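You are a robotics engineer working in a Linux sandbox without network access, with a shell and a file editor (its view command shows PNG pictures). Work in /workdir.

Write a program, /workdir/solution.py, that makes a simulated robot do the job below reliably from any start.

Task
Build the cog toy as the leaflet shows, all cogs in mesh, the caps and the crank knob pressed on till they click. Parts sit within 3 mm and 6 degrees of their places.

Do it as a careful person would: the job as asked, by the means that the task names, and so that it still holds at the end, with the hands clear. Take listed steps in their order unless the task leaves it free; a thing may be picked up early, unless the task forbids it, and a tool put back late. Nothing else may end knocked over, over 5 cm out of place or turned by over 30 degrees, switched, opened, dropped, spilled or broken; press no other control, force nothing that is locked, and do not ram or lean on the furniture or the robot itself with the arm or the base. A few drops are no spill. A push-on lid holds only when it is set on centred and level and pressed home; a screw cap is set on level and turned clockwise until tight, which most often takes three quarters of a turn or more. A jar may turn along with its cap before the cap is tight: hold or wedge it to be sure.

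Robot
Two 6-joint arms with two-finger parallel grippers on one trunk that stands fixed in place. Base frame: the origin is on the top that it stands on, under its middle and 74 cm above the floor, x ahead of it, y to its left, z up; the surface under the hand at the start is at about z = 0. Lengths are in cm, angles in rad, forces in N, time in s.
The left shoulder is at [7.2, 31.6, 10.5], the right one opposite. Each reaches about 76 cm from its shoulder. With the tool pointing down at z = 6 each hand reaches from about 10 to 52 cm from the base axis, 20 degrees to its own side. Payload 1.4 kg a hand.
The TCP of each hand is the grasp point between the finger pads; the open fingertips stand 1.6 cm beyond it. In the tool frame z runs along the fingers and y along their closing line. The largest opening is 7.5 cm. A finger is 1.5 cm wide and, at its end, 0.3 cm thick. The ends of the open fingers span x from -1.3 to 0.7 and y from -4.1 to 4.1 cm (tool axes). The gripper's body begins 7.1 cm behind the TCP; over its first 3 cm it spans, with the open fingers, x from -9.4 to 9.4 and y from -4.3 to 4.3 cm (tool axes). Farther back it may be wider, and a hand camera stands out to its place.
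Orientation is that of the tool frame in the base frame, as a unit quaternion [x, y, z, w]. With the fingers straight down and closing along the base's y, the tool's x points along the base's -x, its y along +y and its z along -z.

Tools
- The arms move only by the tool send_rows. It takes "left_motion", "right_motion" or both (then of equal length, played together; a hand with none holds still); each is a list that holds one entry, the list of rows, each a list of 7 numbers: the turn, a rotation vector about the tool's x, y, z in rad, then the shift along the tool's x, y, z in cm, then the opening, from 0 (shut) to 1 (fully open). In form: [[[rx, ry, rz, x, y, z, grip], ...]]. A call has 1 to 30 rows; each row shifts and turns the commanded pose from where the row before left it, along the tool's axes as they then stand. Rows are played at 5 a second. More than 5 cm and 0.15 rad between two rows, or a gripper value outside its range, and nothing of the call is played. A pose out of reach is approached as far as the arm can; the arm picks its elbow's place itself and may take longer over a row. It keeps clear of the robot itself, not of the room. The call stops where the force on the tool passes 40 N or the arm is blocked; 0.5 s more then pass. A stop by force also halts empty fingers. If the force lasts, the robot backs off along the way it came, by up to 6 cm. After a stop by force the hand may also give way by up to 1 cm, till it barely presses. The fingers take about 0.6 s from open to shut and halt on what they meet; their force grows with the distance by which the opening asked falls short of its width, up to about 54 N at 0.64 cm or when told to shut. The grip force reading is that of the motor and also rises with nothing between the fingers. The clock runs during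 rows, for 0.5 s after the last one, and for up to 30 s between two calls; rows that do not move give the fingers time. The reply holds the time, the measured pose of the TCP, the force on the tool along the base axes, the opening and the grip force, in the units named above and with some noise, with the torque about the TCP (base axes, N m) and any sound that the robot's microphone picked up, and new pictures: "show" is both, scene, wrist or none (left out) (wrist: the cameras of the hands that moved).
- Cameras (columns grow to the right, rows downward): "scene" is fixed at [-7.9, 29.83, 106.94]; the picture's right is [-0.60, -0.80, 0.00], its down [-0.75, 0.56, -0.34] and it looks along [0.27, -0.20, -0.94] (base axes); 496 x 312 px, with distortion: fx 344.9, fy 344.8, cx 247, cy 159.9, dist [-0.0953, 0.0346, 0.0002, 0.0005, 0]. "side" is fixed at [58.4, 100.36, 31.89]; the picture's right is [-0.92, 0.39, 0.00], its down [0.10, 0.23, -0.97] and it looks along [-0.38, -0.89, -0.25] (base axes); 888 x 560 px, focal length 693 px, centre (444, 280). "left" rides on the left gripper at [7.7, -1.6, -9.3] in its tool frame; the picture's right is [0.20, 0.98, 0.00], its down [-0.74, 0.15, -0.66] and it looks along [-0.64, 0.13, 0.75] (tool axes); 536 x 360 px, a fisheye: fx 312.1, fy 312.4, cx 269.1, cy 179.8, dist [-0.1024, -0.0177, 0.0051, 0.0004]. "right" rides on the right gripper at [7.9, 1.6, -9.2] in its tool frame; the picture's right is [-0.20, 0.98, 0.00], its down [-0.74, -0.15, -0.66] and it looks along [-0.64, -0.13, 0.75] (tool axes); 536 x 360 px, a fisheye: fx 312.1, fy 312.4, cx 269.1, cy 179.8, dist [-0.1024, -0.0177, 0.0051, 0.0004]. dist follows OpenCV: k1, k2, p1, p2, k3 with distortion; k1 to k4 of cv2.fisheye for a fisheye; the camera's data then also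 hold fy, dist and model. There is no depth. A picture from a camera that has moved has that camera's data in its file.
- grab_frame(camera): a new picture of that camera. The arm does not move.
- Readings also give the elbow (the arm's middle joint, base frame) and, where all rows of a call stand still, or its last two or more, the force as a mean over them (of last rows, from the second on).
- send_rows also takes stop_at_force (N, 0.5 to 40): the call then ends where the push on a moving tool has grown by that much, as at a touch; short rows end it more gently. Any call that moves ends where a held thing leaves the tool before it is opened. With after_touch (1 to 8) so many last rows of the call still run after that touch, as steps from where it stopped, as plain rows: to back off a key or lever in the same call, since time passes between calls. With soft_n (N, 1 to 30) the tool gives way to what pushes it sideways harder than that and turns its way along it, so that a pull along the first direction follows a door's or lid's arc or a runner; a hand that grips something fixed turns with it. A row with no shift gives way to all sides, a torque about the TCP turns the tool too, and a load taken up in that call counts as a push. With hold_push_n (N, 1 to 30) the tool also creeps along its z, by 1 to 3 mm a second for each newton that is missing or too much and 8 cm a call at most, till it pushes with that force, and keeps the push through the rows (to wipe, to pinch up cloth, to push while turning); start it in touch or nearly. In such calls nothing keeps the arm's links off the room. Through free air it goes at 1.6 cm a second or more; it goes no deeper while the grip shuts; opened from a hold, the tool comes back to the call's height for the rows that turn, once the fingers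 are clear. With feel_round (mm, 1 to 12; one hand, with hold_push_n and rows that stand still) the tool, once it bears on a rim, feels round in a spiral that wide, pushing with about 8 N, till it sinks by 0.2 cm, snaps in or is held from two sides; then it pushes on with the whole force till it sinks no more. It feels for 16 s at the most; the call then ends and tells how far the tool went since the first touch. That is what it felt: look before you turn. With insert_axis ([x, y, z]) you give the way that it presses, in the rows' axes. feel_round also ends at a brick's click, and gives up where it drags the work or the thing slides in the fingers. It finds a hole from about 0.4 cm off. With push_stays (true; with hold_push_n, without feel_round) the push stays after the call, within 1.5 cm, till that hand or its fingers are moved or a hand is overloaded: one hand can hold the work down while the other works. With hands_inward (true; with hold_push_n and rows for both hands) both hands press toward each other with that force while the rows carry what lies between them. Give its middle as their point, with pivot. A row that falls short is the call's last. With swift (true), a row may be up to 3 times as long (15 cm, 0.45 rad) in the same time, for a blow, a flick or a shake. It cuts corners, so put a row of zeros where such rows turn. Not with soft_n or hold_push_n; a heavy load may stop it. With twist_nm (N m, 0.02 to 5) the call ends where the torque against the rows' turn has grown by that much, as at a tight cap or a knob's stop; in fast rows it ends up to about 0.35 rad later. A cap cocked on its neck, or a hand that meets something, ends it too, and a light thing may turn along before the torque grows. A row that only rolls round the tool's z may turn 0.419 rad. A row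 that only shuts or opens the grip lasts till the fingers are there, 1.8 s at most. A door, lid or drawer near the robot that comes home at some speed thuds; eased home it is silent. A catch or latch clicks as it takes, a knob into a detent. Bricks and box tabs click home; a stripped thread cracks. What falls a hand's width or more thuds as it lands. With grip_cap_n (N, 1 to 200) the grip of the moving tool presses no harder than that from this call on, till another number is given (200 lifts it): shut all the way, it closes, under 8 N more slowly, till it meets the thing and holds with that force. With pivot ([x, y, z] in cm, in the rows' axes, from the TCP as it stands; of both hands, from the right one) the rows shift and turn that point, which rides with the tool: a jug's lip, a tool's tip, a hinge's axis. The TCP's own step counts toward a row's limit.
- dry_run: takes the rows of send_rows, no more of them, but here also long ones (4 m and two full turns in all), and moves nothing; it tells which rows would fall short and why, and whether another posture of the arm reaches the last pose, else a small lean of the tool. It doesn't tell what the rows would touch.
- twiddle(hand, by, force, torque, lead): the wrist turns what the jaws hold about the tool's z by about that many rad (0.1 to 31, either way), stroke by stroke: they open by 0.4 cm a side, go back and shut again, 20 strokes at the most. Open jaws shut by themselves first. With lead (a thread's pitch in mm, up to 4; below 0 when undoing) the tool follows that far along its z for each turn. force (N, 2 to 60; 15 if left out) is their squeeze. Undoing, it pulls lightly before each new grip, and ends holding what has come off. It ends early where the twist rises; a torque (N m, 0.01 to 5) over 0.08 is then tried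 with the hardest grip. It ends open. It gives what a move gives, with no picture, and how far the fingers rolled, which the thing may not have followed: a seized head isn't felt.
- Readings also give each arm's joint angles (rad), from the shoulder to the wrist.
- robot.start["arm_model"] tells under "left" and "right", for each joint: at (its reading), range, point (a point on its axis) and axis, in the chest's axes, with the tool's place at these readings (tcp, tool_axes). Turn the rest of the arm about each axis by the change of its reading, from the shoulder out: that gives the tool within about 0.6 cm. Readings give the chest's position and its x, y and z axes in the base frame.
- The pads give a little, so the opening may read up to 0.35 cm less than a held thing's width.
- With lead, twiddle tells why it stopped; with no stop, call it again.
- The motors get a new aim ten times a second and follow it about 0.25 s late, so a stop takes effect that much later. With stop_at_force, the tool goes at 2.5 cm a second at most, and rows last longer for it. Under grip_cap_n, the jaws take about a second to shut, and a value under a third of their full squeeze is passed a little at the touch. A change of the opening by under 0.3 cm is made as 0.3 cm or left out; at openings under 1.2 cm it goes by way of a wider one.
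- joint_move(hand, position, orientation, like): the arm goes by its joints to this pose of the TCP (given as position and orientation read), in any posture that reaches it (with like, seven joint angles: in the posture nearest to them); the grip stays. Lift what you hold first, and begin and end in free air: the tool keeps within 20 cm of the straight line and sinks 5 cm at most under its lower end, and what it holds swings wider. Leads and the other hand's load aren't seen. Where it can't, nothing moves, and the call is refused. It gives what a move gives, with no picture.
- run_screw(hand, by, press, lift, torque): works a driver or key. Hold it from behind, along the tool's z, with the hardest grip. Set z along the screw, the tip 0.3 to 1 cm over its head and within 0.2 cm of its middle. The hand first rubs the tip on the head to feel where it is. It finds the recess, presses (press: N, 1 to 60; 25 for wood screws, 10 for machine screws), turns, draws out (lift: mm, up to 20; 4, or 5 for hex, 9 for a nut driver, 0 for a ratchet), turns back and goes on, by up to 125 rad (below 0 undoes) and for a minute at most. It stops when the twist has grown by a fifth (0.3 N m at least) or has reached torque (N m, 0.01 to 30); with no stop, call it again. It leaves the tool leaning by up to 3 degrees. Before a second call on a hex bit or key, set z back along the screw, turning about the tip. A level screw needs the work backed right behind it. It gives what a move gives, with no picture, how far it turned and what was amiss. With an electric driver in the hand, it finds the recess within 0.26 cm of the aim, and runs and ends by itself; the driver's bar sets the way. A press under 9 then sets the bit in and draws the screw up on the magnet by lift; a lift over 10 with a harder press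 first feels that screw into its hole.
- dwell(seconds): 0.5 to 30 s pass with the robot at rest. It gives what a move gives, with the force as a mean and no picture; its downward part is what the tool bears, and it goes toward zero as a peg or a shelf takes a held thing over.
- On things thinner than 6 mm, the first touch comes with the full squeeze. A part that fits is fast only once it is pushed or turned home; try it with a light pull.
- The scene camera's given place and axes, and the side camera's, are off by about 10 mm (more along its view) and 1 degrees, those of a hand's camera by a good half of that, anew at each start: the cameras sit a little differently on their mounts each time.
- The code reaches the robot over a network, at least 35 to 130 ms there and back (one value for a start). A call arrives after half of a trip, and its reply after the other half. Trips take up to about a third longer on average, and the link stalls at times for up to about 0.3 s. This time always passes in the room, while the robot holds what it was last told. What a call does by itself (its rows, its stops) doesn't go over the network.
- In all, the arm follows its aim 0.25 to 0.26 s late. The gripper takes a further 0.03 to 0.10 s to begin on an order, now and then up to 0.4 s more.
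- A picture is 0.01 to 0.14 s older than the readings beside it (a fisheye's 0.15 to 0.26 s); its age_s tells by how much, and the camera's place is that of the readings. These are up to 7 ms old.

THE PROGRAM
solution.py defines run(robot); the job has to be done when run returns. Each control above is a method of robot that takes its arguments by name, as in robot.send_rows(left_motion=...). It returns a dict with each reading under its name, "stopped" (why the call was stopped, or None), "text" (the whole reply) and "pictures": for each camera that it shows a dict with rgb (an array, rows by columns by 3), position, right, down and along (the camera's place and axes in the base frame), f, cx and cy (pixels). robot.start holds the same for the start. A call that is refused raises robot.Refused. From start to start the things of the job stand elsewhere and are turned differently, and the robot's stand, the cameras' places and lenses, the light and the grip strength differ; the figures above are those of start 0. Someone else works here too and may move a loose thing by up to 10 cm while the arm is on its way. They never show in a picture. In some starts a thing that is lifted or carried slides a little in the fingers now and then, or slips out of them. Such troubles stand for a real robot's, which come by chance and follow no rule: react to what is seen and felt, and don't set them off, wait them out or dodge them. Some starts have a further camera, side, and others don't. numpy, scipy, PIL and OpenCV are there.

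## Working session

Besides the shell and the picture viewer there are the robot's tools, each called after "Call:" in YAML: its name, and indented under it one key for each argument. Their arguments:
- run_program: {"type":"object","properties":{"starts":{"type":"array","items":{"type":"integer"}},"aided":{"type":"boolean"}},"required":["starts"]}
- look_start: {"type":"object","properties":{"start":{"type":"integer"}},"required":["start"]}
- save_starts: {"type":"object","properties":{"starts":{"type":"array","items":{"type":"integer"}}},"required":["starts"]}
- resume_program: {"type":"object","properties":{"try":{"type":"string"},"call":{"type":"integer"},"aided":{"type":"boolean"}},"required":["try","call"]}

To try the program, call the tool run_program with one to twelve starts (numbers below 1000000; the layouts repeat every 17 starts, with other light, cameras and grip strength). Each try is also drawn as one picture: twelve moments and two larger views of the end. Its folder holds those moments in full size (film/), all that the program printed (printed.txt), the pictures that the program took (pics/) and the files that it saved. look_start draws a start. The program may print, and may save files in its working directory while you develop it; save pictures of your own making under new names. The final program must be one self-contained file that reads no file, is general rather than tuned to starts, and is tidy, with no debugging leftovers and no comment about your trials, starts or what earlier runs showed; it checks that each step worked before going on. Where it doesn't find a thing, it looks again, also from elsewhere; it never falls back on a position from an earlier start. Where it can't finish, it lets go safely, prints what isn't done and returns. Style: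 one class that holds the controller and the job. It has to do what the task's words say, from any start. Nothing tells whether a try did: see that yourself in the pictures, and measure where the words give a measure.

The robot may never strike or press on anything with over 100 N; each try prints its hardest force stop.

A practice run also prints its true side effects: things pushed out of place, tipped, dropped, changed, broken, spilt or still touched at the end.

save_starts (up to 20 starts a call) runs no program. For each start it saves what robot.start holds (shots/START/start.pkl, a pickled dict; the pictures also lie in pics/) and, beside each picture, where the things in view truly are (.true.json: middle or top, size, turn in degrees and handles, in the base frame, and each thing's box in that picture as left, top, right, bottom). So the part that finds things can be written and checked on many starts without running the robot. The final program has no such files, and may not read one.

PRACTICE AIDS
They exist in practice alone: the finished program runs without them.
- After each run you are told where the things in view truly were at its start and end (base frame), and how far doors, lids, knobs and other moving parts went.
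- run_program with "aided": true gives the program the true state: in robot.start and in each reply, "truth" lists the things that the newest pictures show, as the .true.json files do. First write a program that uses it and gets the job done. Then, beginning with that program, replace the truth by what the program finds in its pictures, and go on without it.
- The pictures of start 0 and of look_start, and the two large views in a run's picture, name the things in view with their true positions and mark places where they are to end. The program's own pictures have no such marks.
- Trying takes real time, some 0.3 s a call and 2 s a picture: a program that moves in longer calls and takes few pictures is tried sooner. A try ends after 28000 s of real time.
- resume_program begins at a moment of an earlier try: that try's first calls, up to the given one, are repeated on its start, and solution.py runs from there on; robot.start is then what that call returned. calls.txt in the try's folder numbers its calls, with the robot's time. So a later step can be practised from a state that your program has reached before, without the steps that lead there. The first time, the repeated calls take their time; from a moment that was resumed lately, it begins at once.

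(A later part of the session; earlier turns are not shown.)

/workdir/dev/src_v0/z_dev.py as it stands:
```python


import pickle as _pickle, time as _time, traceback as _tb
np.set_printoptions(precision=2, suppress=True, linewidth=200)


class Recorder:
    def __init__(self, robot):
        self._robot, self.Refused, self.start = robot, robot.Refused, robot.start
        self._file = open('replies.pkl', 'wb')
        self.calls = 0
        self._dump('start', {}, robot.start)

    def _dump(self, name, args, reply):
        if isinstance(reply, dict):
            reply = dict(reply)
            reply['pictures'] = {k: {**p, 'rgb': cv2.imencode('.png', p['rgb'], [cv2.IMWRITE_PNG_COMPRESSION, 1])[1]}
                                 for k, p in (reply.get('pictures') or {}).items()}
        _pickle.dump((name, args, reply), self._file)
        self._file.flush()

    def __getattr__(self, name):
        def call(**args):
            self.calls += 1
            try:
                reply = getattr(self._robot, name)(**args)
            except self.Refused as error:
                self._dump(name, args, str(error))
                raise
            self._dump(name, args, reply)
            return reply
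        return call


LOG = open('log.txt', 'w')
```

```bash
cd /workdir/src; wc -l *; cat build.sh; cat a_base.py
```

```text
  561 a_base.py
  321 b_ctrl.py
    3 build.sh
  365 c_1look.py
  418 c_2job.py
   24 m_dry.py
    4 m_main.py
   44 z_dev.py
 1740 total
#!/bin/bash
# usage: build.sh main-file
cd /workdir/src; cat a_base.py b_ctrl.py $(ls c_*.py 2>/dev/null) z_dev.py $1 > ../solution.py; python -c "compile(open('/workdir/solution.py').read(),'s','exec')"
"""Builds the cog toy of the leaflet with two arms and their hand cameras.

The hand cameras survey the table; the same pictures calibrate the arms. Each part is then
measured from close by, picked, measured again in the fingers together with the board, put on
its axle and checked. Lengths are in cm, angles in rad, poses are 4 x 4 matrices.
"""
from types import SimpleNamespace as Record

import cv2
import numpy as np
from numpy.linalg import inv, norm
from scipy.spatial.transform import Rotation

DEG = np.pi / 180

# The arm: the offset before each joint, the joint axes, and the TCP beyond the last joint.
LINKS = np.array([(0, 0, 10.51), (2, 0, 0), (0, 0, 26.4), (-6, 0, 24.5), (0, 0, 7.35), (0, 0, 0)])
AXES = np.eye(3)[[2, 1, 1, 1, 0, 2]]
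TCP = np.array([4.4, 0, 16.7])
FULL_OPENING = 7.5
# Which of the seven readings are these joints, and what they read at zero.
JOINTS, JOINT_ZERO = [0, 1, 3, 4, 5, 6], np.array([0, 0, 0, 0, np.pi / 2, 0])
# What the readings do not tell, as a mean and a spread: joint offsets, the camera's mount,
# sag per N m of gravity, and backlash.
ERROR_MEAN = np.array([[0] * 6, [0] * 6, [0, .06, .07, .35, 2, 0], [-.15, 0, 0, 0, 0, -.04]]) * DEG
ERROR_SPREAD = np.array([[1.5, 1.5, 1.5, 3, 3, 3], [30, 30, 30, .7, .7, .7],
                         [.01, .1, .15, .4, .8, .8], [.1, .05, .03, .05, .1, .1]]) * DEG
STAND_SPREAD = np.array([1, 1, 1, .015, .015, .015])
# A finger's corners in the tool frame, level by level, with y counted from its pad.
FINGER = np.array([[(.7, 0, 1.6), (.7, .3, 1.6), (-.6, .3, 1.6), (-.6, 0, 1.6)],
                   [(.7, 0, -1.3), (.7, .75, -1.3), (-3.5, .9, -1.3), (-3.5, 0, -1.3)],
                   [(.8, 0, -4.8), (.8, 2.4, -4.8), (-5.8, 2.3, -3.1), (-5.8, 0, -3.1)],
                   [(.8, 0, -6.8), (.8, 2.5, -6.8), (-9.8, 2.5, -3.5), (-9.8, 0, -3.5)]])

PAD = np.array([.08, 0, 1.15])
TILTS = np.array([-25, -12, 0, 10, 20, 30, 37, 44]) * DEG
TRANSIT = 12.5
HOVER = 3.5
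RELAY = 2.
UP = np.array([0, 0, 1.])
# The map of heights: its cell, its corner and its rows and columns.
CELL, MAP_CORNER, MAP_SIZE = .25, np.array([-30, -100]), (800, 520)

# The toy. Axles: place on the board and height of the top.
BOARD = Record(length=29.6, width=16., corner=1.5, height=1.98)
AXLES = np.array([(-8.832, .802, 7.5), (-3.305, -1.777, 6.5), (.628, 2.897, 6.),
                  (5.213, -.32, 6.), (9.965, 2.649, 6.)])
AXLE_RADIUS = .49
HUB_RADIUS = 1.26
DISC = 1.18
PINION = Record(teeth=8, foot=1.5)
PIN = Record(offset=2.75, radius=.37, height=.95)
TOOTH = ((-.552, .325), (0, .281), (.388, .133))
# Width is where the fingers hold a part, and tips how high above its foot they end.
KINDS = {
    'short spacer': Record(colour='white', radius=1., height=.9, teeth=0, width=2., tips=.12),
    'tall spacer': Record(colour='black', radius=1., height=2.4, teeth=0, width=2., tips=1.),
    'cap': Record(colour='orange', radius=1.04, height=1.5, teeth=0, width=2.08, tips=.4),
    'knob': Record(colour='wood', radius=.9, height=4., teeth=0, width=1.8, tips=2.4),
    'red cog': Record(colour='red', radius=4.4, height=2.2, teeth=16, width=2.52, tips=1.36),
    'yellow cog': Record(colour='yellow', radius=3.9, height=2.7, teeth=14, width=4.78, tips=1.5),
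    'green cog': Record(colour='green', radius=2.9, height=2.2, teeth=10, width=2.52, tips=1.36),
    'blue cog': Record(colour='blue', radius=3.4, height=2.2, teeth=12, width=2.52, tips=1.36),
    'purple cog': Record(colour='purple', radius=2.9, height=2.2, teeth=10, width=2.52, tips=1.36),
}
PRESSED = ('cap', 'knob')
# The leaflet's steps: the part, its axle and the height at which it ends.
SEAT = BOARD.height + .9
STEPS = [Record(kind=kind, axle=axle, height=height) for kind, axle, height in (
    [('short spacer', axle, BOARD.height) for axle in (1, 2, 3, 4)]
    + [('tall spacer', 0, BOARD.height), ('green cog', 2, SEAT), ('yellow cog', 1, SEAT),
       ('blue cog', 3, SEAT), ('purple cog', 4, SEAT), ('red cog', 0, BOARD.height + 2.4)]
    + [('cap', axle, AXLES[axle, 2] - .85) for axle in range(5)]
    + [('knob', 0, BOARD.height + 2.4 + DISC)])]
# The cog that each one meshes with when it is put on, and that one's teeth at its level.
MATES = {'yellow cog': ('green cog', 10), 'blue cog': ('green cog', 10),
         'purple cog': ('blue cog', 12), 'red cog': ('yellow cog', PINION.teeth)}
LEAFLET = Record(width=42., lean=27 * DEG, wall=18.)

# Hand poses that between them show the whole table: bearing, reach, height, tilt and roll.
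SURVEY = [(-70, 20, 14, 0, -50), (-30, 20, 14, 10, -50), (-10, 20, 14, 20, -50),
          (20, 20, 14, 20, -50), (30, 24, 14, 20, -50), (50, 24, 14, 0, -80), (40, 20, 14, 0, 50),
          (40, 20, 14, 0, 80), (30, 24, 14, 0, 50), (-10, 20, 14, 20, 50), (-40, 20, 14, 0, 80)]

# Colours as log red/green, log blue/green and log brightness, each relative to the table.
TABLE_CHROMA = (-.11, -.18)
PALETTE = [('table', 0, 0, 0), ('table', 0, .04, -.45), ('white', .11, .12, .3),
           ('white', .17, .13, -.15), ('black', .08, .08, -1.15), ('black', .17, .18, -.65),
           ('wood', .31, -.15, .15),
           ('wood', .41, -.24, -.45), ('wood', .17, -.1, .3), ('orange', .67, -.52, -.1),
           ('orange', .8, -.65, -.6), ('orange', .55, -.34, 0),
           ('red', .9, .07, -.45), ('red', 1.2, 0, -1.1), ('yellow', .34, -.7, 0),
           ('yellow', .45, -1.2, -.6), ('green', -.33, -.3, -.35), ('green', -.55, -.55, -.9),
           ('blue', -.27, .6, -.5), ('purple', .47, .72, -.7)]
COLOURS = ['hidden'] + sorted({entry[0] for entry in PALETTE})


# ---------------------------------------------------------------- poses and the arm's geometry

def pose(shift=(0, 0, 0), turn=(0, 0, 0)):
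    """Poses from shifts and rotation vectors, singly or stacked."""
    shift, turn = np.broadcast_arrays(np.array(shift, float), np.array(turn, float))
    out = np.zeros(shift.shape[:-1] + (4, 4))
    matrices = Rotation.from_rotvec(turn.reshape(-1, 3).copy()).as_matrix()
    out[..., :3, :3] = matrices.reshape(shift.shape + (3,))
    out[..., :3, 3] = shift
    out[..., 3, 3] = 1
    return out


def about(axis, angle):
    """A turn about the axis 'x', 'y' or 'z'."""
    return pose(turn=np.multiply.outer(angle, np.eye(3)['xyz'.index(axis)]))


def raised(frame, height):
    return pose(np.multiply.outer(height, (0, 0, 1))) @ frame


def gap(to, origin):
    """The shift and the turn, along the base axes, that lead from one pose to another."""
    turn = to[..., :3, :3] @ np.swapaxes(origin[..., :3, :3], -1, -2)
    vector = Rotation.from_matrix(turn.reshape(-1, 3, 3)).as_rotvec().reshape(turn.shape[:-1])
    return np.concatenate([to[..., :3, 3] - origin[..., :3, 3], vector], -1)


def moved(frame, step):
    """The pose after such a shift and turn."""
    out = pose(turn=step[..., 3:]) @ frame
    out[..., :3, 3] = frame[..., :3, 3] + step[..., :3]
    return out


def apply(frame, points):
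    return points @ np.swapaxes(frame[..., :3, :3], -1, -2) + frame[..., None, :3, 3]


def unit(vectors):
    return vectors / (norm(vectors, axis=-1, keepdims=True) + 1e-12)


def wrap(angle, period=2 * np.pi):
    return (angle + period / 2) % period - period / 2


def heading(frame):
    """The turn about the vertical of a thing that stands or lies, told by its y axis."""
    return np.arctan2(-frame[..., 0, 1], frame[..., 1, 1])


def slant(tool):
    """How far a z axis is from pointing straight down."""
    return np.arccos((-tool[..., 2, 2]).clip(-1, 1))


def joint_frames(foot, angles):
    """The frames of the six joints and, last, that of the TCP."""
    links = pose(LINKS, AXES * angles[..., None])
    frames = [pose(foot)]
    for joint in range(6):
        frames.append(frames[-1] @ links[..., joint, :, :])
    return frames[1:] + [frames[-1] @ pose(TCP)]


def forward(foot, angles):
    return joint_frames(foot, angles)[-1]


def inverse(foot, tool):
    """The joint angles for tool poses; not a number where the arm is too short."""
    wrist = tool[..., :3, 3] - tool[..., :3, :3] @ TCP - foot
    swing = np.arctan2(wrist[..., 1], wrist[..., 0])
    rest = about('z', -swing) @ tool
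    pitch = np.arctan2(rest[..., 0, 2], rest[..., 2, 2]) % (2 * np.pi)
    out = norm(wrist[..., :2], axis=-1) - LINKS[1, 0] - LINKS[4, 2] * np.sin(pitch)
    up = wrist[..., 2] - LINKS[0, 2] - LINKS[4, 2] * np.cos(pitch)
    upper, fore = LINKS[2, 2], norm(LINKS[3])
    cosine = (out ** 2 + up ** 2 - upper ** 2 - fore ** 2) / (2 * upper * fore)
    bend = np.arccos(np.where(np.abs(cosine) < .97, cosine, np.nan))
    shoulder = np.arctan2(out, up) - np.arctan2(fore * np.sin(bend), upper + fore * np.cos(bend))
    elbow = bend - np.arctan2(LINKS[3, 0], LINKS[3, 2])
    return np.stack([swing, shoulder, elbow, pitch - shoulder - elbow,
                     -np.arcsin(rest[..., 1, 2].clip(-1, 1)),
                     np.arctan2(rest[..., 1, 0], rest[..., 1, 1])], -1)


def gravity_torques(angles):
    """What the arm's own weight puts on each joint, in N m."""
    frames = joint_frames((0, 0, 0), angles)
    at = [frame[..., :3, 3] for frame in frames]
    masses = [(1, 1.3, (at[1] + at[2]) / 2), (2, 1., (at[2] + at[3]) / 2), (3, .6, at[4]),
              (5, .9, apply(frames[6], np.array([[-3., 0, -9]]))[..., 0, :])]
    return np.stack([sum((np.cross(centre - at[joint], (0, 0, -.0981 * mass))
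                          * (frames[joint][..., :3, :3] @ AXES[joint])).sum(-1)
                         for last, mass, centre in masses if last >= joint)
                     for joint in range(6)], -1)


def finger_corners(opening):
    """Both fingers' corners, as (finger, level, corner, xyz)."""
    one = FINGER + (0, opening / 2, 0)
    return np.array([one, one * (1, -1, 1)])


def hand_points(opening):
    """Points on the hand in the tool frame, each with the room to be kept below it."""
    corners = finger_corners(opening)
    flank = np.linspace(corners[:, :, 1], corners[:, :, 2], 4, axis=2)
    corners = np.concatenate([corners[:, :, [0, 3]], flank], 2)
    edges = np.linspace(corners[:, :-1], corners[:, 1:], 4, endpoint=False).reshape(-1, 3)
    block = [(x, y, z) for x, z, half in ((9.4, -8, 3), (6.5, -7.6, 3), (9.4, -10.5, 3), (-9.4, -9, 4))
             for y in (-half, 0, half)]
    points = np.vstack([edges, corners[:, -1].reshape(-1, 3), block])
    return np.c_[points, (.2 * (1.6 - points[:, 2])).clip(0, .6)]


def wrist_points(frames):
    """Points on the wrist's motor, which stands out behind the roll axis, and on its sides."""
    return apply(frames[3], np.array([(-8.5, y, z) for y in (-3, 3) for z in (3.5, 11)]
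                                     + [(-4, 0, 0), (0, -4.5, 7), (0, 4.5, 7)], float))


# ---------------------------------------------------------------- models of the things

def circle(radius, sides=32):
    angle = np.arange(sides) * 2 * np.pi / sides
    return radius * np.c_[np.cos(angle), np.sin(angle)] / np.cos(np.pi / sides) ** .5


def toothed(teeth):
    flank = np.array([(teeth / 4 + out, -half) for out, half in TOOTH])
    flank[0, 0] = np.sqrt(flank[0, 0] ** 2 - flank[0, 1] ** 2)
    tooth = np.vstack([flank, flank[::-1] * (1, -1)])
    return np.vstack([tooth @ turn[:2, :2].T
                      for turn in about('z', np.arange(teeth) * 2 * np.pi / teeth)])


def board_outline():
    inner = np.array([BOARD.length, BOARD.width]) / 2 - BOARD.corner
    arcs = []
    for quarter, signs in enumerate(((1, 1), (-1, 1), (-1, -1), (1, -1))):
        angle = (quarter + np.linspace(0, 1, 6)) * np.pi / 2
        arcs.append(inner * signs + BOARD.corner * np.c_[np.cos(angle), np.sin(angle)])
    sides = [np.linspace(arcs[i][-1], arcs[(i + 1) % 4][0], (46, 24)[i % 2])[1:-1]
             for i in range(4)]
    return np.vstack([piece for pair in zip(arcs, sides) for piece in pair])


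def solid(outline, bottom, top, at=(0, 0), rounding=0., chamfer=0., levels=3):
    """An upright prism. Each sample of its edges holds a point, a tangent, the normals of the
    two faces that meet there, and whether it is sharp enough to show inside the silhouette."""
    profile = [(0, bottom)]
    if rounding:
        profile += [(rounding * (1 - np.cos(a)), top - rounding * (1 - np.sin(a)))
                    for a in np.linspace(0, np.pi / 2, 5)]
    else:
        profile += [(0, top - chamfer), (chamfer, top)] if chamfer else [(0, top)]
    following = np.roll(outline, -1, 0)
    along = np.c_[unit(following - outline), np.zeros(len(outline))]
    out, up = np.cross(along, (0, 0, 1)), np.array([0, 0, 1.]) + 0 * along
    middles = np.c_[(outline + following) / 2 + at, np.zeros(len(outline))]
    corners = np.c_[outline + at, np.zeros(len(outline))]
    slopes = unit(np.diff(profile, axis=0))
    faces = [-up] + [rise * out + inset * up for inset, rise in slopes] + [up]
    samples = [(middles - inset * out + z * up, along, faces[i], faces[i + 1],
                up * (i == 0 or not rounding)) for i, (inset, z) in enumerate(profile)]
    samples += [(corners + z * up, up, out, np.roll(out, 1, 0), 0 * up)
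                for z in np.linspace(bottom, profile[1][1], 2 * levels + 1)[1::2]]
    rim = np.vstack([corners, middles])[:, :2] - at
    return Record(edges=np.hstack(samples).transpose(1, 0, 2), at=np.array(at, float),
                  bottom=bottom, top=top - .4 * (rounding + chamfer),
                  bearings=np.arctan2(rim[:, 1], rim[:, 0]), radii=norm(rim, axis=1))


def bore(radius, height, facing):
    """The mouth of a hole in a face that looks up (1) or down (-1)."""
    ring = np.c_[circle(radius, 20), np.full(20, height)]
    inward, normal = unit(-ring * (1, 1, 0)), np.tile((0., 0, facing), (20, 1))
    return Record(edges=np.stack([ring, np.cross(inward, normal), normal, normal,
                                  np.abs(normal)], 1), radii=None)


def model(kind):
    """A part's solids, with the origin in the middle of the face that goes down."""
    spec = KINDS[kind]
    mouths = [bore(.52, 0, -1), bore(.52, spec.height, 1)]
    if kind == 'cap':
        return [solid(circle(spec.radius), 0, spec.height, rounding=.34), mouths[0]]
    if kind == 'knob':
        return [solid(circle(spec.radius), 0, spec.height, rounding=.3, levels=8),
                bore(PIN.radius, 0, -1)]
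    if not spec.teeth:
        return [solid(circle(spec.radius), 0, spec.height)] + mouths
    upper = [solid(circle(HUB_RADIUS), DISC, spec.height, levels=2)]
    if kind == 'yellow cog':
        upper = [solid(toothed(PINION.teeth), PINION.foot, spec.height, levels=1)]
    if kind == 'red cog':
        upper += [solid(circle(PIN.radius, 12), DISC, DISC + PIN.height, (PIN.offset, 0), chamfer=.1)]
    return [solid(toothed(spec.teeth), 0, DISC, levels=1)] + upper + mouths


def board_model():
    return [solid(board_outline(), 0, BOARD.height, levels=1)] + [
        solid(circle(AXLE_RADIUS, 16), BOARD.height, top, (x, y), chamfer=.15, levels=7)
        for x, y, top in AXLES]


def solids(shape):
    return [body for body in shape if body.radii is not None]


def placed(shape, seat):
    """A model's solids as they stand at an upright pose."""
    return [Record(edges=body.edges @ seat[:3, :3].T + np.outer((1, 0, 0, 0, 0), seat[:3, 3]),
                   at=seat[:2, :2] @ body.at + seat[:2, 3], bearings=body.bearings + heading(seat),
                   radii=body.radii, bottom=body.bottom + seat[2, 3], top=body.top + seat[2, 3])
            for body in solids(shape)]


def drum(body, margin=0.):
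    """Points on the two rims of the cylinder round a solid."""
    rim = circle(body.radii.max() + margin, 16) + body.at
    return np.array([(x, y, z) for x, y in rim for z in (body.bottom, body.top)])


def twins(kind):
    """The turns of a part after which it looks the same, or nearly."""
    spec = KINDS[kind]
    if spec.teeth:
        return about('z', np.arange(spec.teeth) * 2 * np.pi / spec.teeth)
    return np.array([np.eye(4), raised(about('y', np.pi), spec.height)])


def nearest_twin(kind, frame, like):
    frames, column = frame @ twins(kind), 0 if KINDS[kind].teeth else 2
    return frames[(frames[:, :3, column] @ like[:3, column]).argmax()]


def middle_of(kind, frame):
    return frame[..., :3, 3] + frame[..., :3, 2] * KINDS[kind].height / 2


def posture(frame):
    return 'upright' if frame[2, 2] > .6 else 'inverted' if frame[2, 2] < -.6 else 'lying'


def resting(kind, spot, yaw, lean):
    """The pose of a part that touches a spot, its axis leaning so far from the vertical."""
    spec = KINDS[kind]
    middle = spec.height / 2 * np.abs(np.cos(lean)) + spec.radius * np.abs(np.sin(lean))
    return (raised(pose(spot), middle) @ about('z', yaw) @ about('y', lean)
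            @ pose((0, 0, -spec.height / 2)))


def loose(shift, turn, lift=0., lean=0.):
    """The covariance of a thing that may have slid and turned on what it stands on."""
    return np.diag(np.square([shift, shift, lift, lean, lean, turn]))


def first_hit(shape, eye, rays):
    """How far rays from the eye go before they meet one of the solids."""
    nearest = np.full(len(rays), np.inf)
    rise = np.where(np.abs(rays[:, 2]) < 1e-9, 1e-9, rays[:, 2])
    flat = (rays[:, :2] ** 2).sum(1) + 1e-12
    for body in solids(shape):
        start = eye[:2] - body.at
        middle = -(rays[:, :2] @ start) / flat
        half = np.sqrt(np.maximum(middle ** 2 - (start @ start - body.radii.max() ** 2) / flat, 0))
        ends = np.sort([(body.bottom - eye[2]) / rise, (body.top - eye[2]) / rise], 0)
        enter = np.maximum(np.maximum(ends[0], middle - half), 0)
        leave = np.minimum(ends[1], middle + half)
        which = np.flatnonzero(leave > enter)
        run = enter[which, None] + (leave - enter)[which, None] * np.linspace(.02, .98, 12)
        x, y = (start[i] + run * rays[which, i, None] for i in (0, 1))
        inside = np.hypot(x, y) + .02 < np.interp(np.arctan2(y, x), body.bearings, body.radii,
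                                                  period=2 * np.pi)
        nearest[which] = np.minimum(nearest[which], np.where(inside, run, np.inf).min(1))
    return nearest


def visible_edges(shape, frame, eye, others=()):
    """The edge samples that an eye sees: points, tangents and outward directions in the thing's
    frame, and which of them lie on a silhouette. Others are (shape, pose) that may hide them."""
    points, tangents, one, two, sharp = np.vstack([b.edges for b in shape]).transpose(1, 0, 2)
    toward = apply(inv(frame), eye[None]) - points
    fronts = [(toward * normal).sum(1) > 0 for normal in (one, two)]
    outline = fronts[0] != fronts[1]
    keep = np.flatnonzero(outline | (fronts[0] & (sharp[:, 2] > 0)))
    rays = apply(frame, points[keep]) - eye
    reach = norm(rays, axis=1)
    hits = [first_hit(body, apply(inv(at), eye[None])[0], unit(rays) @ at[:3, :3])
            for body, at in [(shape, frame), *others]]
    keep = keep[np.min(hits, 0) > reach - .25]
    return points[keep], tangents[keep], (one + two)[keep], outline[keep]


# ---------------------------------------------------------------- pictures

def stretch(lens, angle):
    """The radius at which the fisheye shows a ray at this angle from its axis."""
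    return angle * np.polyval([*lens['dist'][::-1], 1], angle ** 2)


def project(lens, points):
    """The pixels of points given in the camera's frame."""
    radius = np.hypot(points[..., 0], points[..., 1]) + 1e-9
    angle = np.arctan2(radius, points[..., 2])
    scale = np.where(angle < 1.25, stretch(lens, angle), 9) / radius
    return points[..., :2] * scale[..., None] * (lens['f'], lens['fy']) + (lens['cx'], lens['cy'])


def unproject(lens, pixels):
    """The unit rays of pixels, in the camera's frame."""
    flat = (np.asarray(pixels, float) - (lens['cx'], lens['cy'])) / (lens['f'], lens['fy'])
    table = np.linspace(0, 1.25, 500)
    angle = np.interp(norm(flat, axis=-1), stretch(lens, table), table)[..., None]
    return np.concatenate([np.sin(angle) * unit(flat), np.cos(angle)], -1)


def pixels_of(view, points):
    return project(view.lens, apply(inv(view.camera), points))


def lookup(image, pixels):
    """The image's values at these pixels; zero outside it."""
    column, row = np.moveaxis(np.rint(pixels).astype(int), -1, 0)
    inside = (column >= 0) & (column < image.shape[1]) & (row >= 0) & (row < image.shape[0])
    return image[row * inside, column * inside] * inside


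def shows(view, *colours):
    return np.isin(view.labels, [COLOURS.index(colour) for colour in colours])


def classify(rgb, usable, chroma):
    """Each pixel's colour name as an index, and the table's own chroma in this picture."""
    logs = np.log(cv2.GaussianBlur(rgb, (0, 0), .8) + 4)
    tone = np.dstack([logs[..., 0] - logs[..., 1], logs[..., 2] - logs[..., 1], logs.mean(2)])
    coarse, fit = tone[::4, ::4], usable[::4, ::4] & (tone[::4, ::4, 2] > 4)
    for width in (.16, .1, .07):
        table = fit & (norm(coarse[..., :2] - chroma, axis=2) < width)
        if table.sum() > 150:
            chroma = np.median(coarse[table][:, :2], 0)
    weight = table.astype(np.float32)
    overall = np.median(coarse[table if table.sum() > 150 else fit][:, 2])
    local = ((cv2.GaussianBlur(coarse[..., 2] * weight, (0, 0), 6) + .01 * overall)
             / (cv2.GaussianBlur(weight, (0, 0), 6) + .01))
    tone[..., :2] -= chroma
    tone[..., 2] -= cv2.resize(local, rgb.shape[1::-1])
    scale = np.float32([1, 1, .16])
    marks = np.float32([entry[1:] for entry in PALETTE])
    nearest = (tone @ (2 * marks * scale).T - marks ** 2 @ scale).argmax(2)
    names = np.uint8([COLOURS.index(entry[0]) for entry in PALETTE])
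    return names[nearest] * usable, chroma


def find_edges(image, pixels, normals, width):
    """The offset and the strength of the best edge along each normal. In a one-channel image
    only a fall counts."""
    step = .5 if width < 8 else 1.
    run = np.arange(-width - 3 * step, width + 3.2 * step, step)
    spots = (pixels[:, None] + normals[:, None] * run[:, None]).astype(np.float32)
    side = np.float32(.7 * normals[:, None, ::-1] * (1, -1))
    profile = sum(cv2.remap(image, spots + k * side, None, cv2.INTER_CUBIC,
                            borderMode=cv2.BORDER_REPLICATE) for k in (-1, 0, 1)) / 3
    change = (profile[:, 3:] + profile[:, 2:-1] - profile[:, 1:-2] - profile[:, :-3]) / 2
    strength = norm(change, axis=2) if change.ndim == 3 else np.maximum(-change, 0)
    offsets = (run[2:-3] + run[3:-2]) / 2
    before, at, after = strength[:, :-2], strength[:, 1:-1], strength[:, 2:]
    score = at * (at >= before) * (at >= after) * np.exp(-.5 * (offsets / width) ** 2)
    best = np.arange(len(score)), score.argmax(1)
    vertex = (before - after)[best] / ((before + after - 2 * at)[best] - 1e-9)
    return offsets[best[1]] + step / 2 * vertex.clip(-2, 2), at[best] * (score[best] > 0)


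def view_noise(view, frame, slack=1.):
    """The covariance that a picture's own uncertain place gives the pose of a thing in it."""
    lever = np.eye(6)
    lever[:3, 3:] = np.cross(frame[:3, 3] - view.camera[:3, 3], np.eye(3))
    return lever * (slack * np.repeat((.06, .002), 3)) ** 2 @ lever.T


def fit(view, shape, frame, covariance, coarse=(), fine=(2.5, 1.5, 1.2), region=None, others=()):
    """Fits a model to a picture: with the coarse widths its silhouette to a region, then with
    the fine ones all its edges to the colours. None where too little of it is in sight."""
    prior, guess = np.eye(7) / .3 ** 2, frame
    prior[:6, :6] = inv(covariance + 1e-10 * np.eye(6))
    if len(coarse):
        region = cv2.GaussianBlur(region.astype(np.float32) * 60, (0, 0), 1)
    bias, edges, seen_at = 0., None, None
    for count, width in enumerate((*coarse, *fine)):
        rough = count < len(coarse)
        if edges is None or norm(gap(frame, seen_at) * (1, 1, 1, 5, 5, 5)) > .3:
            edges, seen_at = visible_edges(shape, frame, view.camera[:3, 3], others), frame
        points, tangents, outward = (vectors @ frame[:3, :3].T for vectors in edges[:3])
        around = pixels_of(view, points + frame[:3, 3] + .01 * np.eye(4)[:, None, 1:])
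        pixels, slopes = around[0], (around[1:] - around[0]).transpose(1, 2, 0) / .01
        normals = unit((slopes @ tangents[..., None])[:, ::-1, 0] * (1, -1))
        pull = (normals[..., None] * slopes).sum(1)
        sign = np.where((pull * outward).sum(1) < 0, -1, 1)[:, None]
        use = lookup(view.clear, pixels) & (edges[3] | (not rough))
        if use.sum() < 12:
            return None
        normals, pull, points = (normals * sign)[use], (pull * sign)[use], points[use]
        offset, strength = find_edges(region if rough else view.rgb, pixels[use], normals, width)
        rows = np.c_[pull, np.cross(points, pull), edges[3][use]]
        trust = np.minimum(strength / 12, 1) * min(1, 80 / use.sum()) / (1.5 if rough else .5) ** 2
        offset = offset - bias * rows[:, 6]
        state, step = np.r_[gap(frame, guess), bias], np.zeros(7)
        for scale in (width, width / 2, max(width / 4, .4)):
            weight = trust / (1 + ((offset - rows @ step) / scale) ** 2)
            normal, gradient = rows.T * weight @ rows, rows.T @ (weight * offset)
            step = np.linalg.solve(normal + prior, gradient - prior @ state)
        frame, bias = moved(frame, step[:6]), bias + step[6]
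    left = offset - rows @ step
    agree = (np.abs(left) < (2 if rough else .8)) * np.minimum(strength / 6, 1)
    # What the picture alone says of the pose, as an offset from the result and its covariance.
    alone = inv(normal + np.diag(np.array([3, 3, 3, .3, .3, .3, .3]) ** -2.))
    return Record(pose=frame, support=agree.mean(), count=int(use.sum()),
                  share=use.sum() / len(use), offset=(alone @ (gradient - normal @ step))[:6],
                  covariance=alone[:6, :6], spread=inv(normal + prior)[:6, :6],
                  pixels=pixels[use], agree=agree)


def from_above(views, height, *colours):
    """A map, in half centimetres from (0, -80), of how often a spot showed these colours."""
    y, x = np.mgrid[-80:80:.5, 0:90:.5]
    spots = np.dstack([x, y, np.full(x.shape, height)])
    votes, looks = 0. * x, .2
    for view in views:
        pixels = pixels_of(view, spots)
        weight = lookup(view.clear, pixels) * (40 / norm(spots - view.camera[:3, 3], axis=2)) ** 2
        votes, looks = votes + weight * lookup(shows(view, *colours), pixels), looks + weight
    return votes / looks


def best_rectangle(layers, pattern, headings):
    """The score and the pose at which a pattern, one mask of x and y for each layer of such a
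    map, covers most of them."""
    x, y = np.meshgrid(*[np.arange(-24, 24.25, .5)] * 2)
    results = []
    for angle in headings:
        cos, sin = np.cos(angle), np.sin(angle)
        masks = pattern(cos * x + sin * y, cos * y - sin * x)
        score = sum(cv2.filter2D(np.float32(layer), -1, np.float32(mask / mask.sum()),
                                 borderType=cv2.BORDER_CONSTANT) for layer, mask in zip(layers, masks))
        _, top, _, where = cv2.minMaxLoc(score)
        results.append((top, *where, angle))
    top, column, row, angle = max(results)
    return top, pose((column / 2, row / 2 - 80, 0), angle * UP)


def stamp(ground, points, top):
    """Raises a map of heights to this top within the hull of these points."""
    hull = cv2.convexHull(np.int32((points[:, :2] - MAP_CORNER) / CELL + .5))
    patch = cv2.fillConvexPoly(np.zeros(MAP_SIZE, np.uint8), hull, 1)
    np.maximum(ground, top, out=ground, where=patch > 0)


def height_at(ground, spots):
    return lookup(ground, (spots[..., :2] - MAP_CORNER) / CELL)
```

```bash
cd /workdir/src; cat b_ctrl.py
```

```text
class CogToy:
    """The controller of both arms and the job. A step that fails raises RuntimeError."""

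    def __init__(self, robot):
        self.robot = robot
        self.hands = [self.new_hand(robot.start, name, index)
                      for index, name in enumerate(('left', 'right'))]
        self.stand = np.zeros(6)
        self.errors = np.array([ERROR_MEAN, ERROR_MEAN])
        self.sightings = []
        self.models = {**{kind: model(kind) for kind in KINDS}, 'board': board_model()}
        self.parts = []
        self.last_seen = {}
        self.board = None
        self.leaflet = None
        self.furniture = self.map_furniture()
        self.reply = None
        self.clicks = 0
        self.take_readings(robot.start)

    # ------------------------------------------------------------ readings and calibration

    @staticmethod
    def new_hand(start, name, index):
        arm, side = start['arm_model'][name], 1 if name == 'right' else -1
        signs = np.array([side, 1, 1, 1, side, side])
        return Record(name=name, index=index, side=side, signs=signs,
                      foot=np.add(arm['point'][0], start['chest position']) * (1, 1, 0),
                      limits=np.sort((np.array(arm['range'])[JOINTS].T - JOINT_ZERO) * signs, 0),
                      angles=None, play=np.zeros(6), grip=1., chroma=np.array(TABLE_CHROMA),
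                      mount=None, tips=None, held=None)

    def take_readings(self, reply):
        self.reply = reply
        self.clicks += any(sound in str(reply.get('heard')) for sound in ('snap', 'click'))
        for hand in self.hands:
            angles = (np.array(reply[hand.name + '_joint angles'])[JOINTS] - JOINT_ZERO) * hand.signs
            if hand.angles is not None:
                hand.play = (hand.play + (angles - hand.angles) / .003).clip(-1, 1)
            turn = Rotation.from_quat(reply[hand.name + '_orientation']).as_rotvec()
            hand.angles, hand.reading = angles, pose(reply[hand.name + '_position'], turn)
            hand.opening = reply[hand.name + '_opening']
            if hand.held:
                hand.held.pose = self.tool(hand) @ hand.held.in_hand

    def bend(self, index, torques, play):
        """How far the joints truly stand from their readings."""
        errors = self.errors[index]
        return errors[..., 0, :] + errors[..., 2, :] * torques + errors[..., 3, :] * play

    def true_pose(self, hand, angles, play=0):
        angles = angles + self.bend(hand.index, gravity_torques(angles), play)
        return pose(self.stand[:3], self.stand[3:]) @ forward(hand.foot, angles)

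    def tool(self, hand):
        """Where the hand truly is."""
        rest = inv(forward(hand.foot, hand.angles)) @ hand.reading
        return self.true_pose(hand, hand.angles, hand.play) @ rest

    def angles_for(self, hand, tool, play=0, rounds=2):
        """The joint readings at which the hand truly has this pose."""
        true = angles = inverse(hand.foot, inv(pose(self.stand[:3], self.stand[3:])) @ tool)
        for _ in range(rounds):
            angles = true - self.bend(hand.index, gravity_torques(np.nan_to_num(angles)), play)
        return angles

    def camera_of(self, shot, change=np.zeros((3, 6))):
        """Where a hand camera truly was, if need be with stand, joints and mount changed."""
        stand, mount = self.stand + change[0], self.errors[shot.index, 1] + change[2]
        angles = shot.angles + self.bend(shot.index, shot.torques, shot.play) + change[1]
        return (pose(stand[:3], stand[3:]) @ forward(shot.foot, angles) @ shot.mount
                @ pose(mount[..., :3], mount[..., 3:]))

    def in_hand_pixels(self, hand, points, change=np.zeros(6)):
        mount = self.errors[hand.index, 1] + change
        return project(hand.lens, apply(inv(hand.mount @ pose(mount[:3], mount[3:])), points))

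    def note(self, view, found, mark, frame):
        """Keeps a fit, which put a landmark at this pose, for the calibration."""
        covariance = found.covariance + view_noise(view, frame)
        self.sightings.append(Record(
            **vars(view.shot), seen=inv(view.camera) @ frame, offset=found.offset,
            whiten=np.linalg.cholesky(inv(covariance)).T, mark=mark))

    def calibrate(self, rounds, views):
        """Adjusts the arms' errors and the landmarks to all sightings and to the fingertips,
        and then the places of these views."""
        marks = list({id(each.mark): each.mark for each in self.sightings}.values())
        spread = np.r_[STAND_SPREAD, ERROR_SPREAD.ravel(), ERROR_SPREAD.ravel(),
                       np.tile((20, 20, 1), len(marks))]
        for _ in range(rounds):
            normal, gradient = np.diag(spread ** -2.), np.zeros(len(spread))
            gradient[:54] = np.r_[self.stand, (self.errors - ERROR_MEAN).ravel()] / spread[:54] ** 2
            terms = [self.fingertip_terms(hand) for hand in self.hands if hand.tips is not None]
            for columns, rows, misfit in terms + self.sighting_terms(marks):
                normal[np.ix_(columns, columns)] += rows.T @ rows
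                gradient[columns] += rows.T @ misfit
            step = -np.linalg.solve(normal, gradient)
            self.stand = self.stand + step[:6]
            self.errors = self.errors + step[6:54].reshape(2, 4, 6)
            for mark, (x, y, yaw) in zip(marks, step[54:].reshape(-1, 3)):
                mark.pose = moved(mark.pose, np.array([x, y, 0, 0, 0, yaw]))
        for view in views:
            view.camera = self.camera_of(view.shot)

    def fingertip_terms(self, hand):
        tips = finger_corners(FULL_OPENING)[:, 0, 0] + np.outer((1, -1), (0, .06, 0))
        misfit = np.array([(self.in_hand_pixels(hand, tips, change) - hand.tips).ravel() / .7
                           for change in 1e-5 * np.eye(7)[:, 1:]])
        return 12 + 24 * hand.index + np.arange(6), (misfit[1:] - misfit[0]).T / 1e-5, misfit[0]

    def sighting_terms(self, marks):
        if not self.sightings:
            return []
        each = Record(**{key: np.array([getattr(one, key) for one in self.sightings])
                         for key in vars(self.sightings[0]) if key != 'mark'})
        places = np.array([one.mark.pose for one in self.sightings])
        gaps = np.stack([gap(places, self.camera_of(each, change.reshape(3, 6)) @ each.seen)
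                         for change in 1e-5 * np.eye(19)[:, 1:]], -1)
        slopes = each.whiten @ (gaps[..., 1:] - gaps[..., :1]) / 1e-5
        misfit = (each.whiten @ (gaps[..., :1] - each.offset[..., None]))[..., 0]
        joints = slopes[..., 6:12]
        rows = np.concatenate([slopes, joints * each.torques[:, None], joints * each.play[:, None],
                               each.whiten[..., [0, 1, 5]]], -1)
        size = (misfit ** 2).sum(1)
        trust = (1 + size / max(8, 3 * np.median(size))) ** -.5
        first = {id(mark): 54 + 3 * number for number, mark in enumerate(marks)}
        return [(np.r_[:6, 6 + 24 * one.index + np.arange(24), first[id(one.mark)] + np.arange(3)],
                 rows[i] * trust[i], misfit[i] * trust[i]) for i, one in enumerate(self.sightings)]

    # ------------------------------------------------------------ what is in the way

    def map_furniture(self):
        """A map of the heights of the robot's own stand, of the leaflet and of the wall."""
        ground = np.zeros(MAP_SIZE, np.float32)
        stamp(ground, circle(6.5), 60)
        for hand in self.hands:
            stamp(ground, circle(5.5) + hand.foot[:2], 16)
            stamp(ground, np.array([(-1, -1), (-1, 1), (1, 1), (1, -1)]) * (3.8, 10.4) + hand.foot[:2], .6)
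        if self.leaflet is not None:
            cells = np.dstack(np.indices(MAP_SIZE)[::-1]) * CELL + MAP_CORNER - self.leaflet[:2, 3]
            behind, along = np.moveaxis(cells @ self.leaflet[:2, :2], 2, 0)
            slope = ((behind + .8) / np.tan(LEAFLET.lean)).clip(0, 29)
            ground += np.where(behind > LEAFLET.wall, 80,
                               slope * (np.abs(along) < LEAFLET.width / 2 + 1.5))
        return ground

    def heights(self, without=None):
        """A map of how high all things stand, each a little wider than it is. Of the part that
        is left out, only a crank pin stays."""
        ground = self.furniture.copy()
        bodies = [(body, part.pose) for part in self.loose_parts() for body in solids(self.models[part.kind])
                  if part is not without or body.at.any()]
        if self.board:
            rim = board_outline() + .3 * np.sign(board_outline())
            stamp(ground, apply(self.board.pose, np.c_[rim, 0 * rim[:, 0]]), BOARD.height)
            bodies += [(body, self.board.pose) for body in self.toy()[1:]]
        for body, frame in bodies:
            stamp(ground, apply(frame, drum(body, .5)), apply(frame, drum(body))[:, 2].max())
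        return ground

    def room(self, hand, angles, ground, opening, load=None):
        """The least height to spare under the hand, and under what it carries, at these readings."""
        points = hand_points(opening)
        if load:
            spec = KINDS[load.kind]
            rims = np.array([(x * size, y * size, z) for x, y in circle(spec.radius, 12)
                             for size, z in ((1, 0), (1, spec.height), (.6, 0), (.2, 0))])
            points = np.vstack([points, np.c_[apply(load.in_hand, rims), np.zeros(len(rims))]])
        angles = angles + self.bend(hand.index, gravity_torques(angles), 0)
        stand = pose(self.stand[:3], self.stand[3:])
        frames = [stand @ frame for frame in joint_frames(hand.foot, angles)]
        spots = apply(frames[-1], points[:, :3]) - points[:, 3:] * UP
        spots = np.concatenate([spots, wrist_points(frames)], -2)
        return (spots[..., 2] - height_at(ground, spots)).min(-1)

    @staticmethod
    def leeway(hand, angles):
        """How far the tightest joint is from its limit."""
        return np.nan_to_num(np.minimum(angles - hand.limits[0], hand.limits[1] - angles).min(-1),
                             nan=-1)

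    # ------------------------------------------------------------ moving

    def play_rows(self, hand, readings=(), still=0, **options):
        """Takes the hand through these poses, as its readings would tell them."""
        poses = np.concatenate([hand.reading[None], np.reshape(readings, (-1, 4, 4))])
        steps = gap(inv(poses[:-1]) @ poses[1:], np.eye(4))
        steps = np.vstack([np.roll(steps, 3, 1), np.zeros((still, 6))])
        rows = [[*map(float, step), float(hand.grip)] for step in steps]
        batches = np.array_split(np.arange(len(rows)), -(-len(rows) // 30))
        for batch in batches:
            show = options.get('show', 'none') if batch is batches[-1] else 'none'
            self.take_readings(self.robot.send_rows(
                **{hand.name + '_motion': [[rows[i] for i in batch]], **options, 'show': show}))
            self.log_reply(hand)  #dbg
            stopped = self.reply['stopped'] or next((key for key in self.reply if 'reach' in key), None)
            if hand.held and stopped:
                self.take_readings(self.robot.dwell(seconds=.8))
                self.log_reply(hand)  #dbg
            if hand.held and hand.opening < KINDS[hand.held.kind].width - .9:
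                part, hand.held = hand.held, None
                self.forget(part)
                raise RuntimeError(f'the {part.kind} slipped out of the fingers')
            if stopped:
                return stopped
        return None

    def joint_path(self, hand, stops):
        """Joint angles from where the hand is through these stops, a row apart."""
        path = [hand.angles]
        for stop in stops:
            poses = forward(hand.foot, np.linspace(path[-1], stop, 9))
            steps = gap(poses[1:], poses[:-1])
            rows = 8 * max(norm(steps[:, :3], axis=1).max() / 4, norm(steps[:, 3:], axis=1).max() / .13)
            path += list(np.linspace(path[-1], stop, int(rows) + 2)[1:])
        return np.array(path[1:])

    def stance(self, hand, bearing, reach=20., height=14., tilt=5., roll=0.):
        """A pose told from the arm's foot; bearing and roll in degrees toward the other arm."""
        return (pose(hand.foot) @ about('z', hand.side * bearing * DEG) @ pose((reach, 0, height))
                @ about('y', -tilt * DEG) @ about('z', hand.side * roll * DEG) @ about('y', np.pi))

    def overhead(self, hand, angles, height):
        """Joint angles above these, high enough to cross the table."""
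        tool = self.true_pose(hand, angles)
        rise = max(0., height - tool[2, 3])
        outward = np.array([np.cos(angles[0]), np.sin(angles[0]), 0])
        steps = np.array([(*(-pull * outward[:2]), rise, *(lean * np.cross(outward, UP)))
                          for pull in (0, 2, 4, 7) for lean in np.arange(0, 41, 5) * DEG])
        options = self.angles_for(hand, moved(tool, steps))
        fine = self.leeway(hand, options) > 3 * DEG
        return options[fine.argmax()] if fine.any() else angles

    def travel(self, hand, goal, tucked=False, **options):
        """Goes to a pose by the shortest of a few ways that keeps clear of all things."""
        there = self.angles_for(hand, goal)
        if self.leeway(hand, there) < 0:
            raise RuntimeError('a pose is out of reach')
        folded = self.angles_for(hand, self.stance(hand, 0))
        ways = [] if tucked else [[there]]
        for height in (TRANSIT, TRANSIT + 3):
            up, down = (self.overhead(hand, angles, height) for angles in (hand.angles, there))
            tucks = [np.r_[angles[0], folded[1:5], angles[5]] for angles in (up, down)]
            ways += [[up, there], [down, there], [up, down, there], [up, tucks[0], there],
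                     [up, *tucks, down, there]][3 * tucked:]
        ground, opening = self.heights(), max(hand.opening, hand.grip * FULL_OPENING)
        enough = min(1.2, *self.room(hand, np.array([hand.angles, there]), ground, opening, hand.held) - .15)
        best = Record(spare=-np.inf)
        for way in ways:
            path = self.joint_path(hand, way)
            between = np.linspace([hand.angles, *path[:-1]], path, 4)[1:]
            spare = self.room(hand, between, ground, opening, hand.held).min()
            if spare > best.spare + .1:
                best = Record(spare=spare, path=path)
            if spare >= enough:
                break
        self.log('travel', hand.name, goal[:3, 3], 'way', len(way), 'rows', len(best.path), round(best.spare, 2), round(enough, 2))  #dbg
        if best.spare < min(enough, 0) - .3:
            raise RuntimeError('there is no clear way')
        stopped = self.play_rows(hand, forward(hand.foot, best.path), **options)
        if stopped:
            raise RuntimeError(stopped)

    def glide(self, hand, goal, stride=1., **options):
        """Goes to a pose along a straight line."""
        here = self.tool(hand)
        step = gap(goal, here)
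        count = int(max(norm(step[:3]) / stride, norm(step[3:]) / .1)) + 1
        poses = moved(here, np.outer(np.arange(1, count + 1) / count, step))
        angles = self.angles_for(hand, poses, hand.play)
        if self.leeway(hand, angles).min() < 0:
            raise RuntimeError('a pose is out of reach')
        stopped = self.play_rows(hand, forward(hand.foot, angles), **{'still': 1, **options})
        miss = gap(self.tool(hand), goal)  #dbg
        self.log('  glide', step[:3], 'miss', miss[:3], miss[3:] / DEG, 'F', self.reply[hand.name + '_force'])  #dbg
        if stopped:
            raise RuntimeError(stopped)

    def close_in(self, hand, goal, heights, within):
        """Comes down to a pose by these heights, working off what friction leaves it aside."""
        for height in heights:
            self.glide(hand, raised(goal, height))
        for _ in range(3):
            miss = gap(self.tool(hand), goal)
            if norm(miss[:2]) < within:
                break
            self.glide(hand, raised(goal, min(miss[2], heights[-1])))

    def sink(self, hand, depth):
        """Lowers the hand gently and tells how far it fell short; then it barely presses."""
        goal = raised(self.tool(hand), -depth)
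        self.glide(hand, goal, .3, still=2)
        short = self.tool(hand)[2, 3] - goal[2, 3]
        if short > .55:
            self.glide(hand, raised(self.tool(hand), short - .35))
        return short

    def feel(self, hand, force, width):
        """Feels for the hole in a spiral so many mm wide, then pushes straight down."""
        down = [float(each) for each in -self.tool(hand)[2, :3]]
        self.play_rows(hand, still=5, hold_push_n=force, feel_round=width, insert_axis=down)

    def set_grip(self, hand, opening):
        hand.grip = float(np.clip(opening / FULL_OPENING, 0, 1))
        self.play_rows(hand, still=1)

    def park(self, hand):
        goal = self.stance(hand, -45, 19)
        if norm(gap(goal, self.tool(hand))[:3]) > 4:
            self.travel(hand, goal)

    def log(self, *words):  #dbg
        print(self.robot.calls, *words, file=LOG, flush=True)  #dbg

    def log_reply(self, hand):  #dbg
        extra = {k: v for k, v in self.reply.items() if not k.startswith(('left_', 'right_', 'chest', 'right joints', 'left joints', 'stopped in')) and k not in ('text', 'pictures', 'time', 'truth') and v}  #dbg
        if extra:  #dbg
            self.log('  REPLY', extra, 'opening', hand.opening)  #dbg
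```

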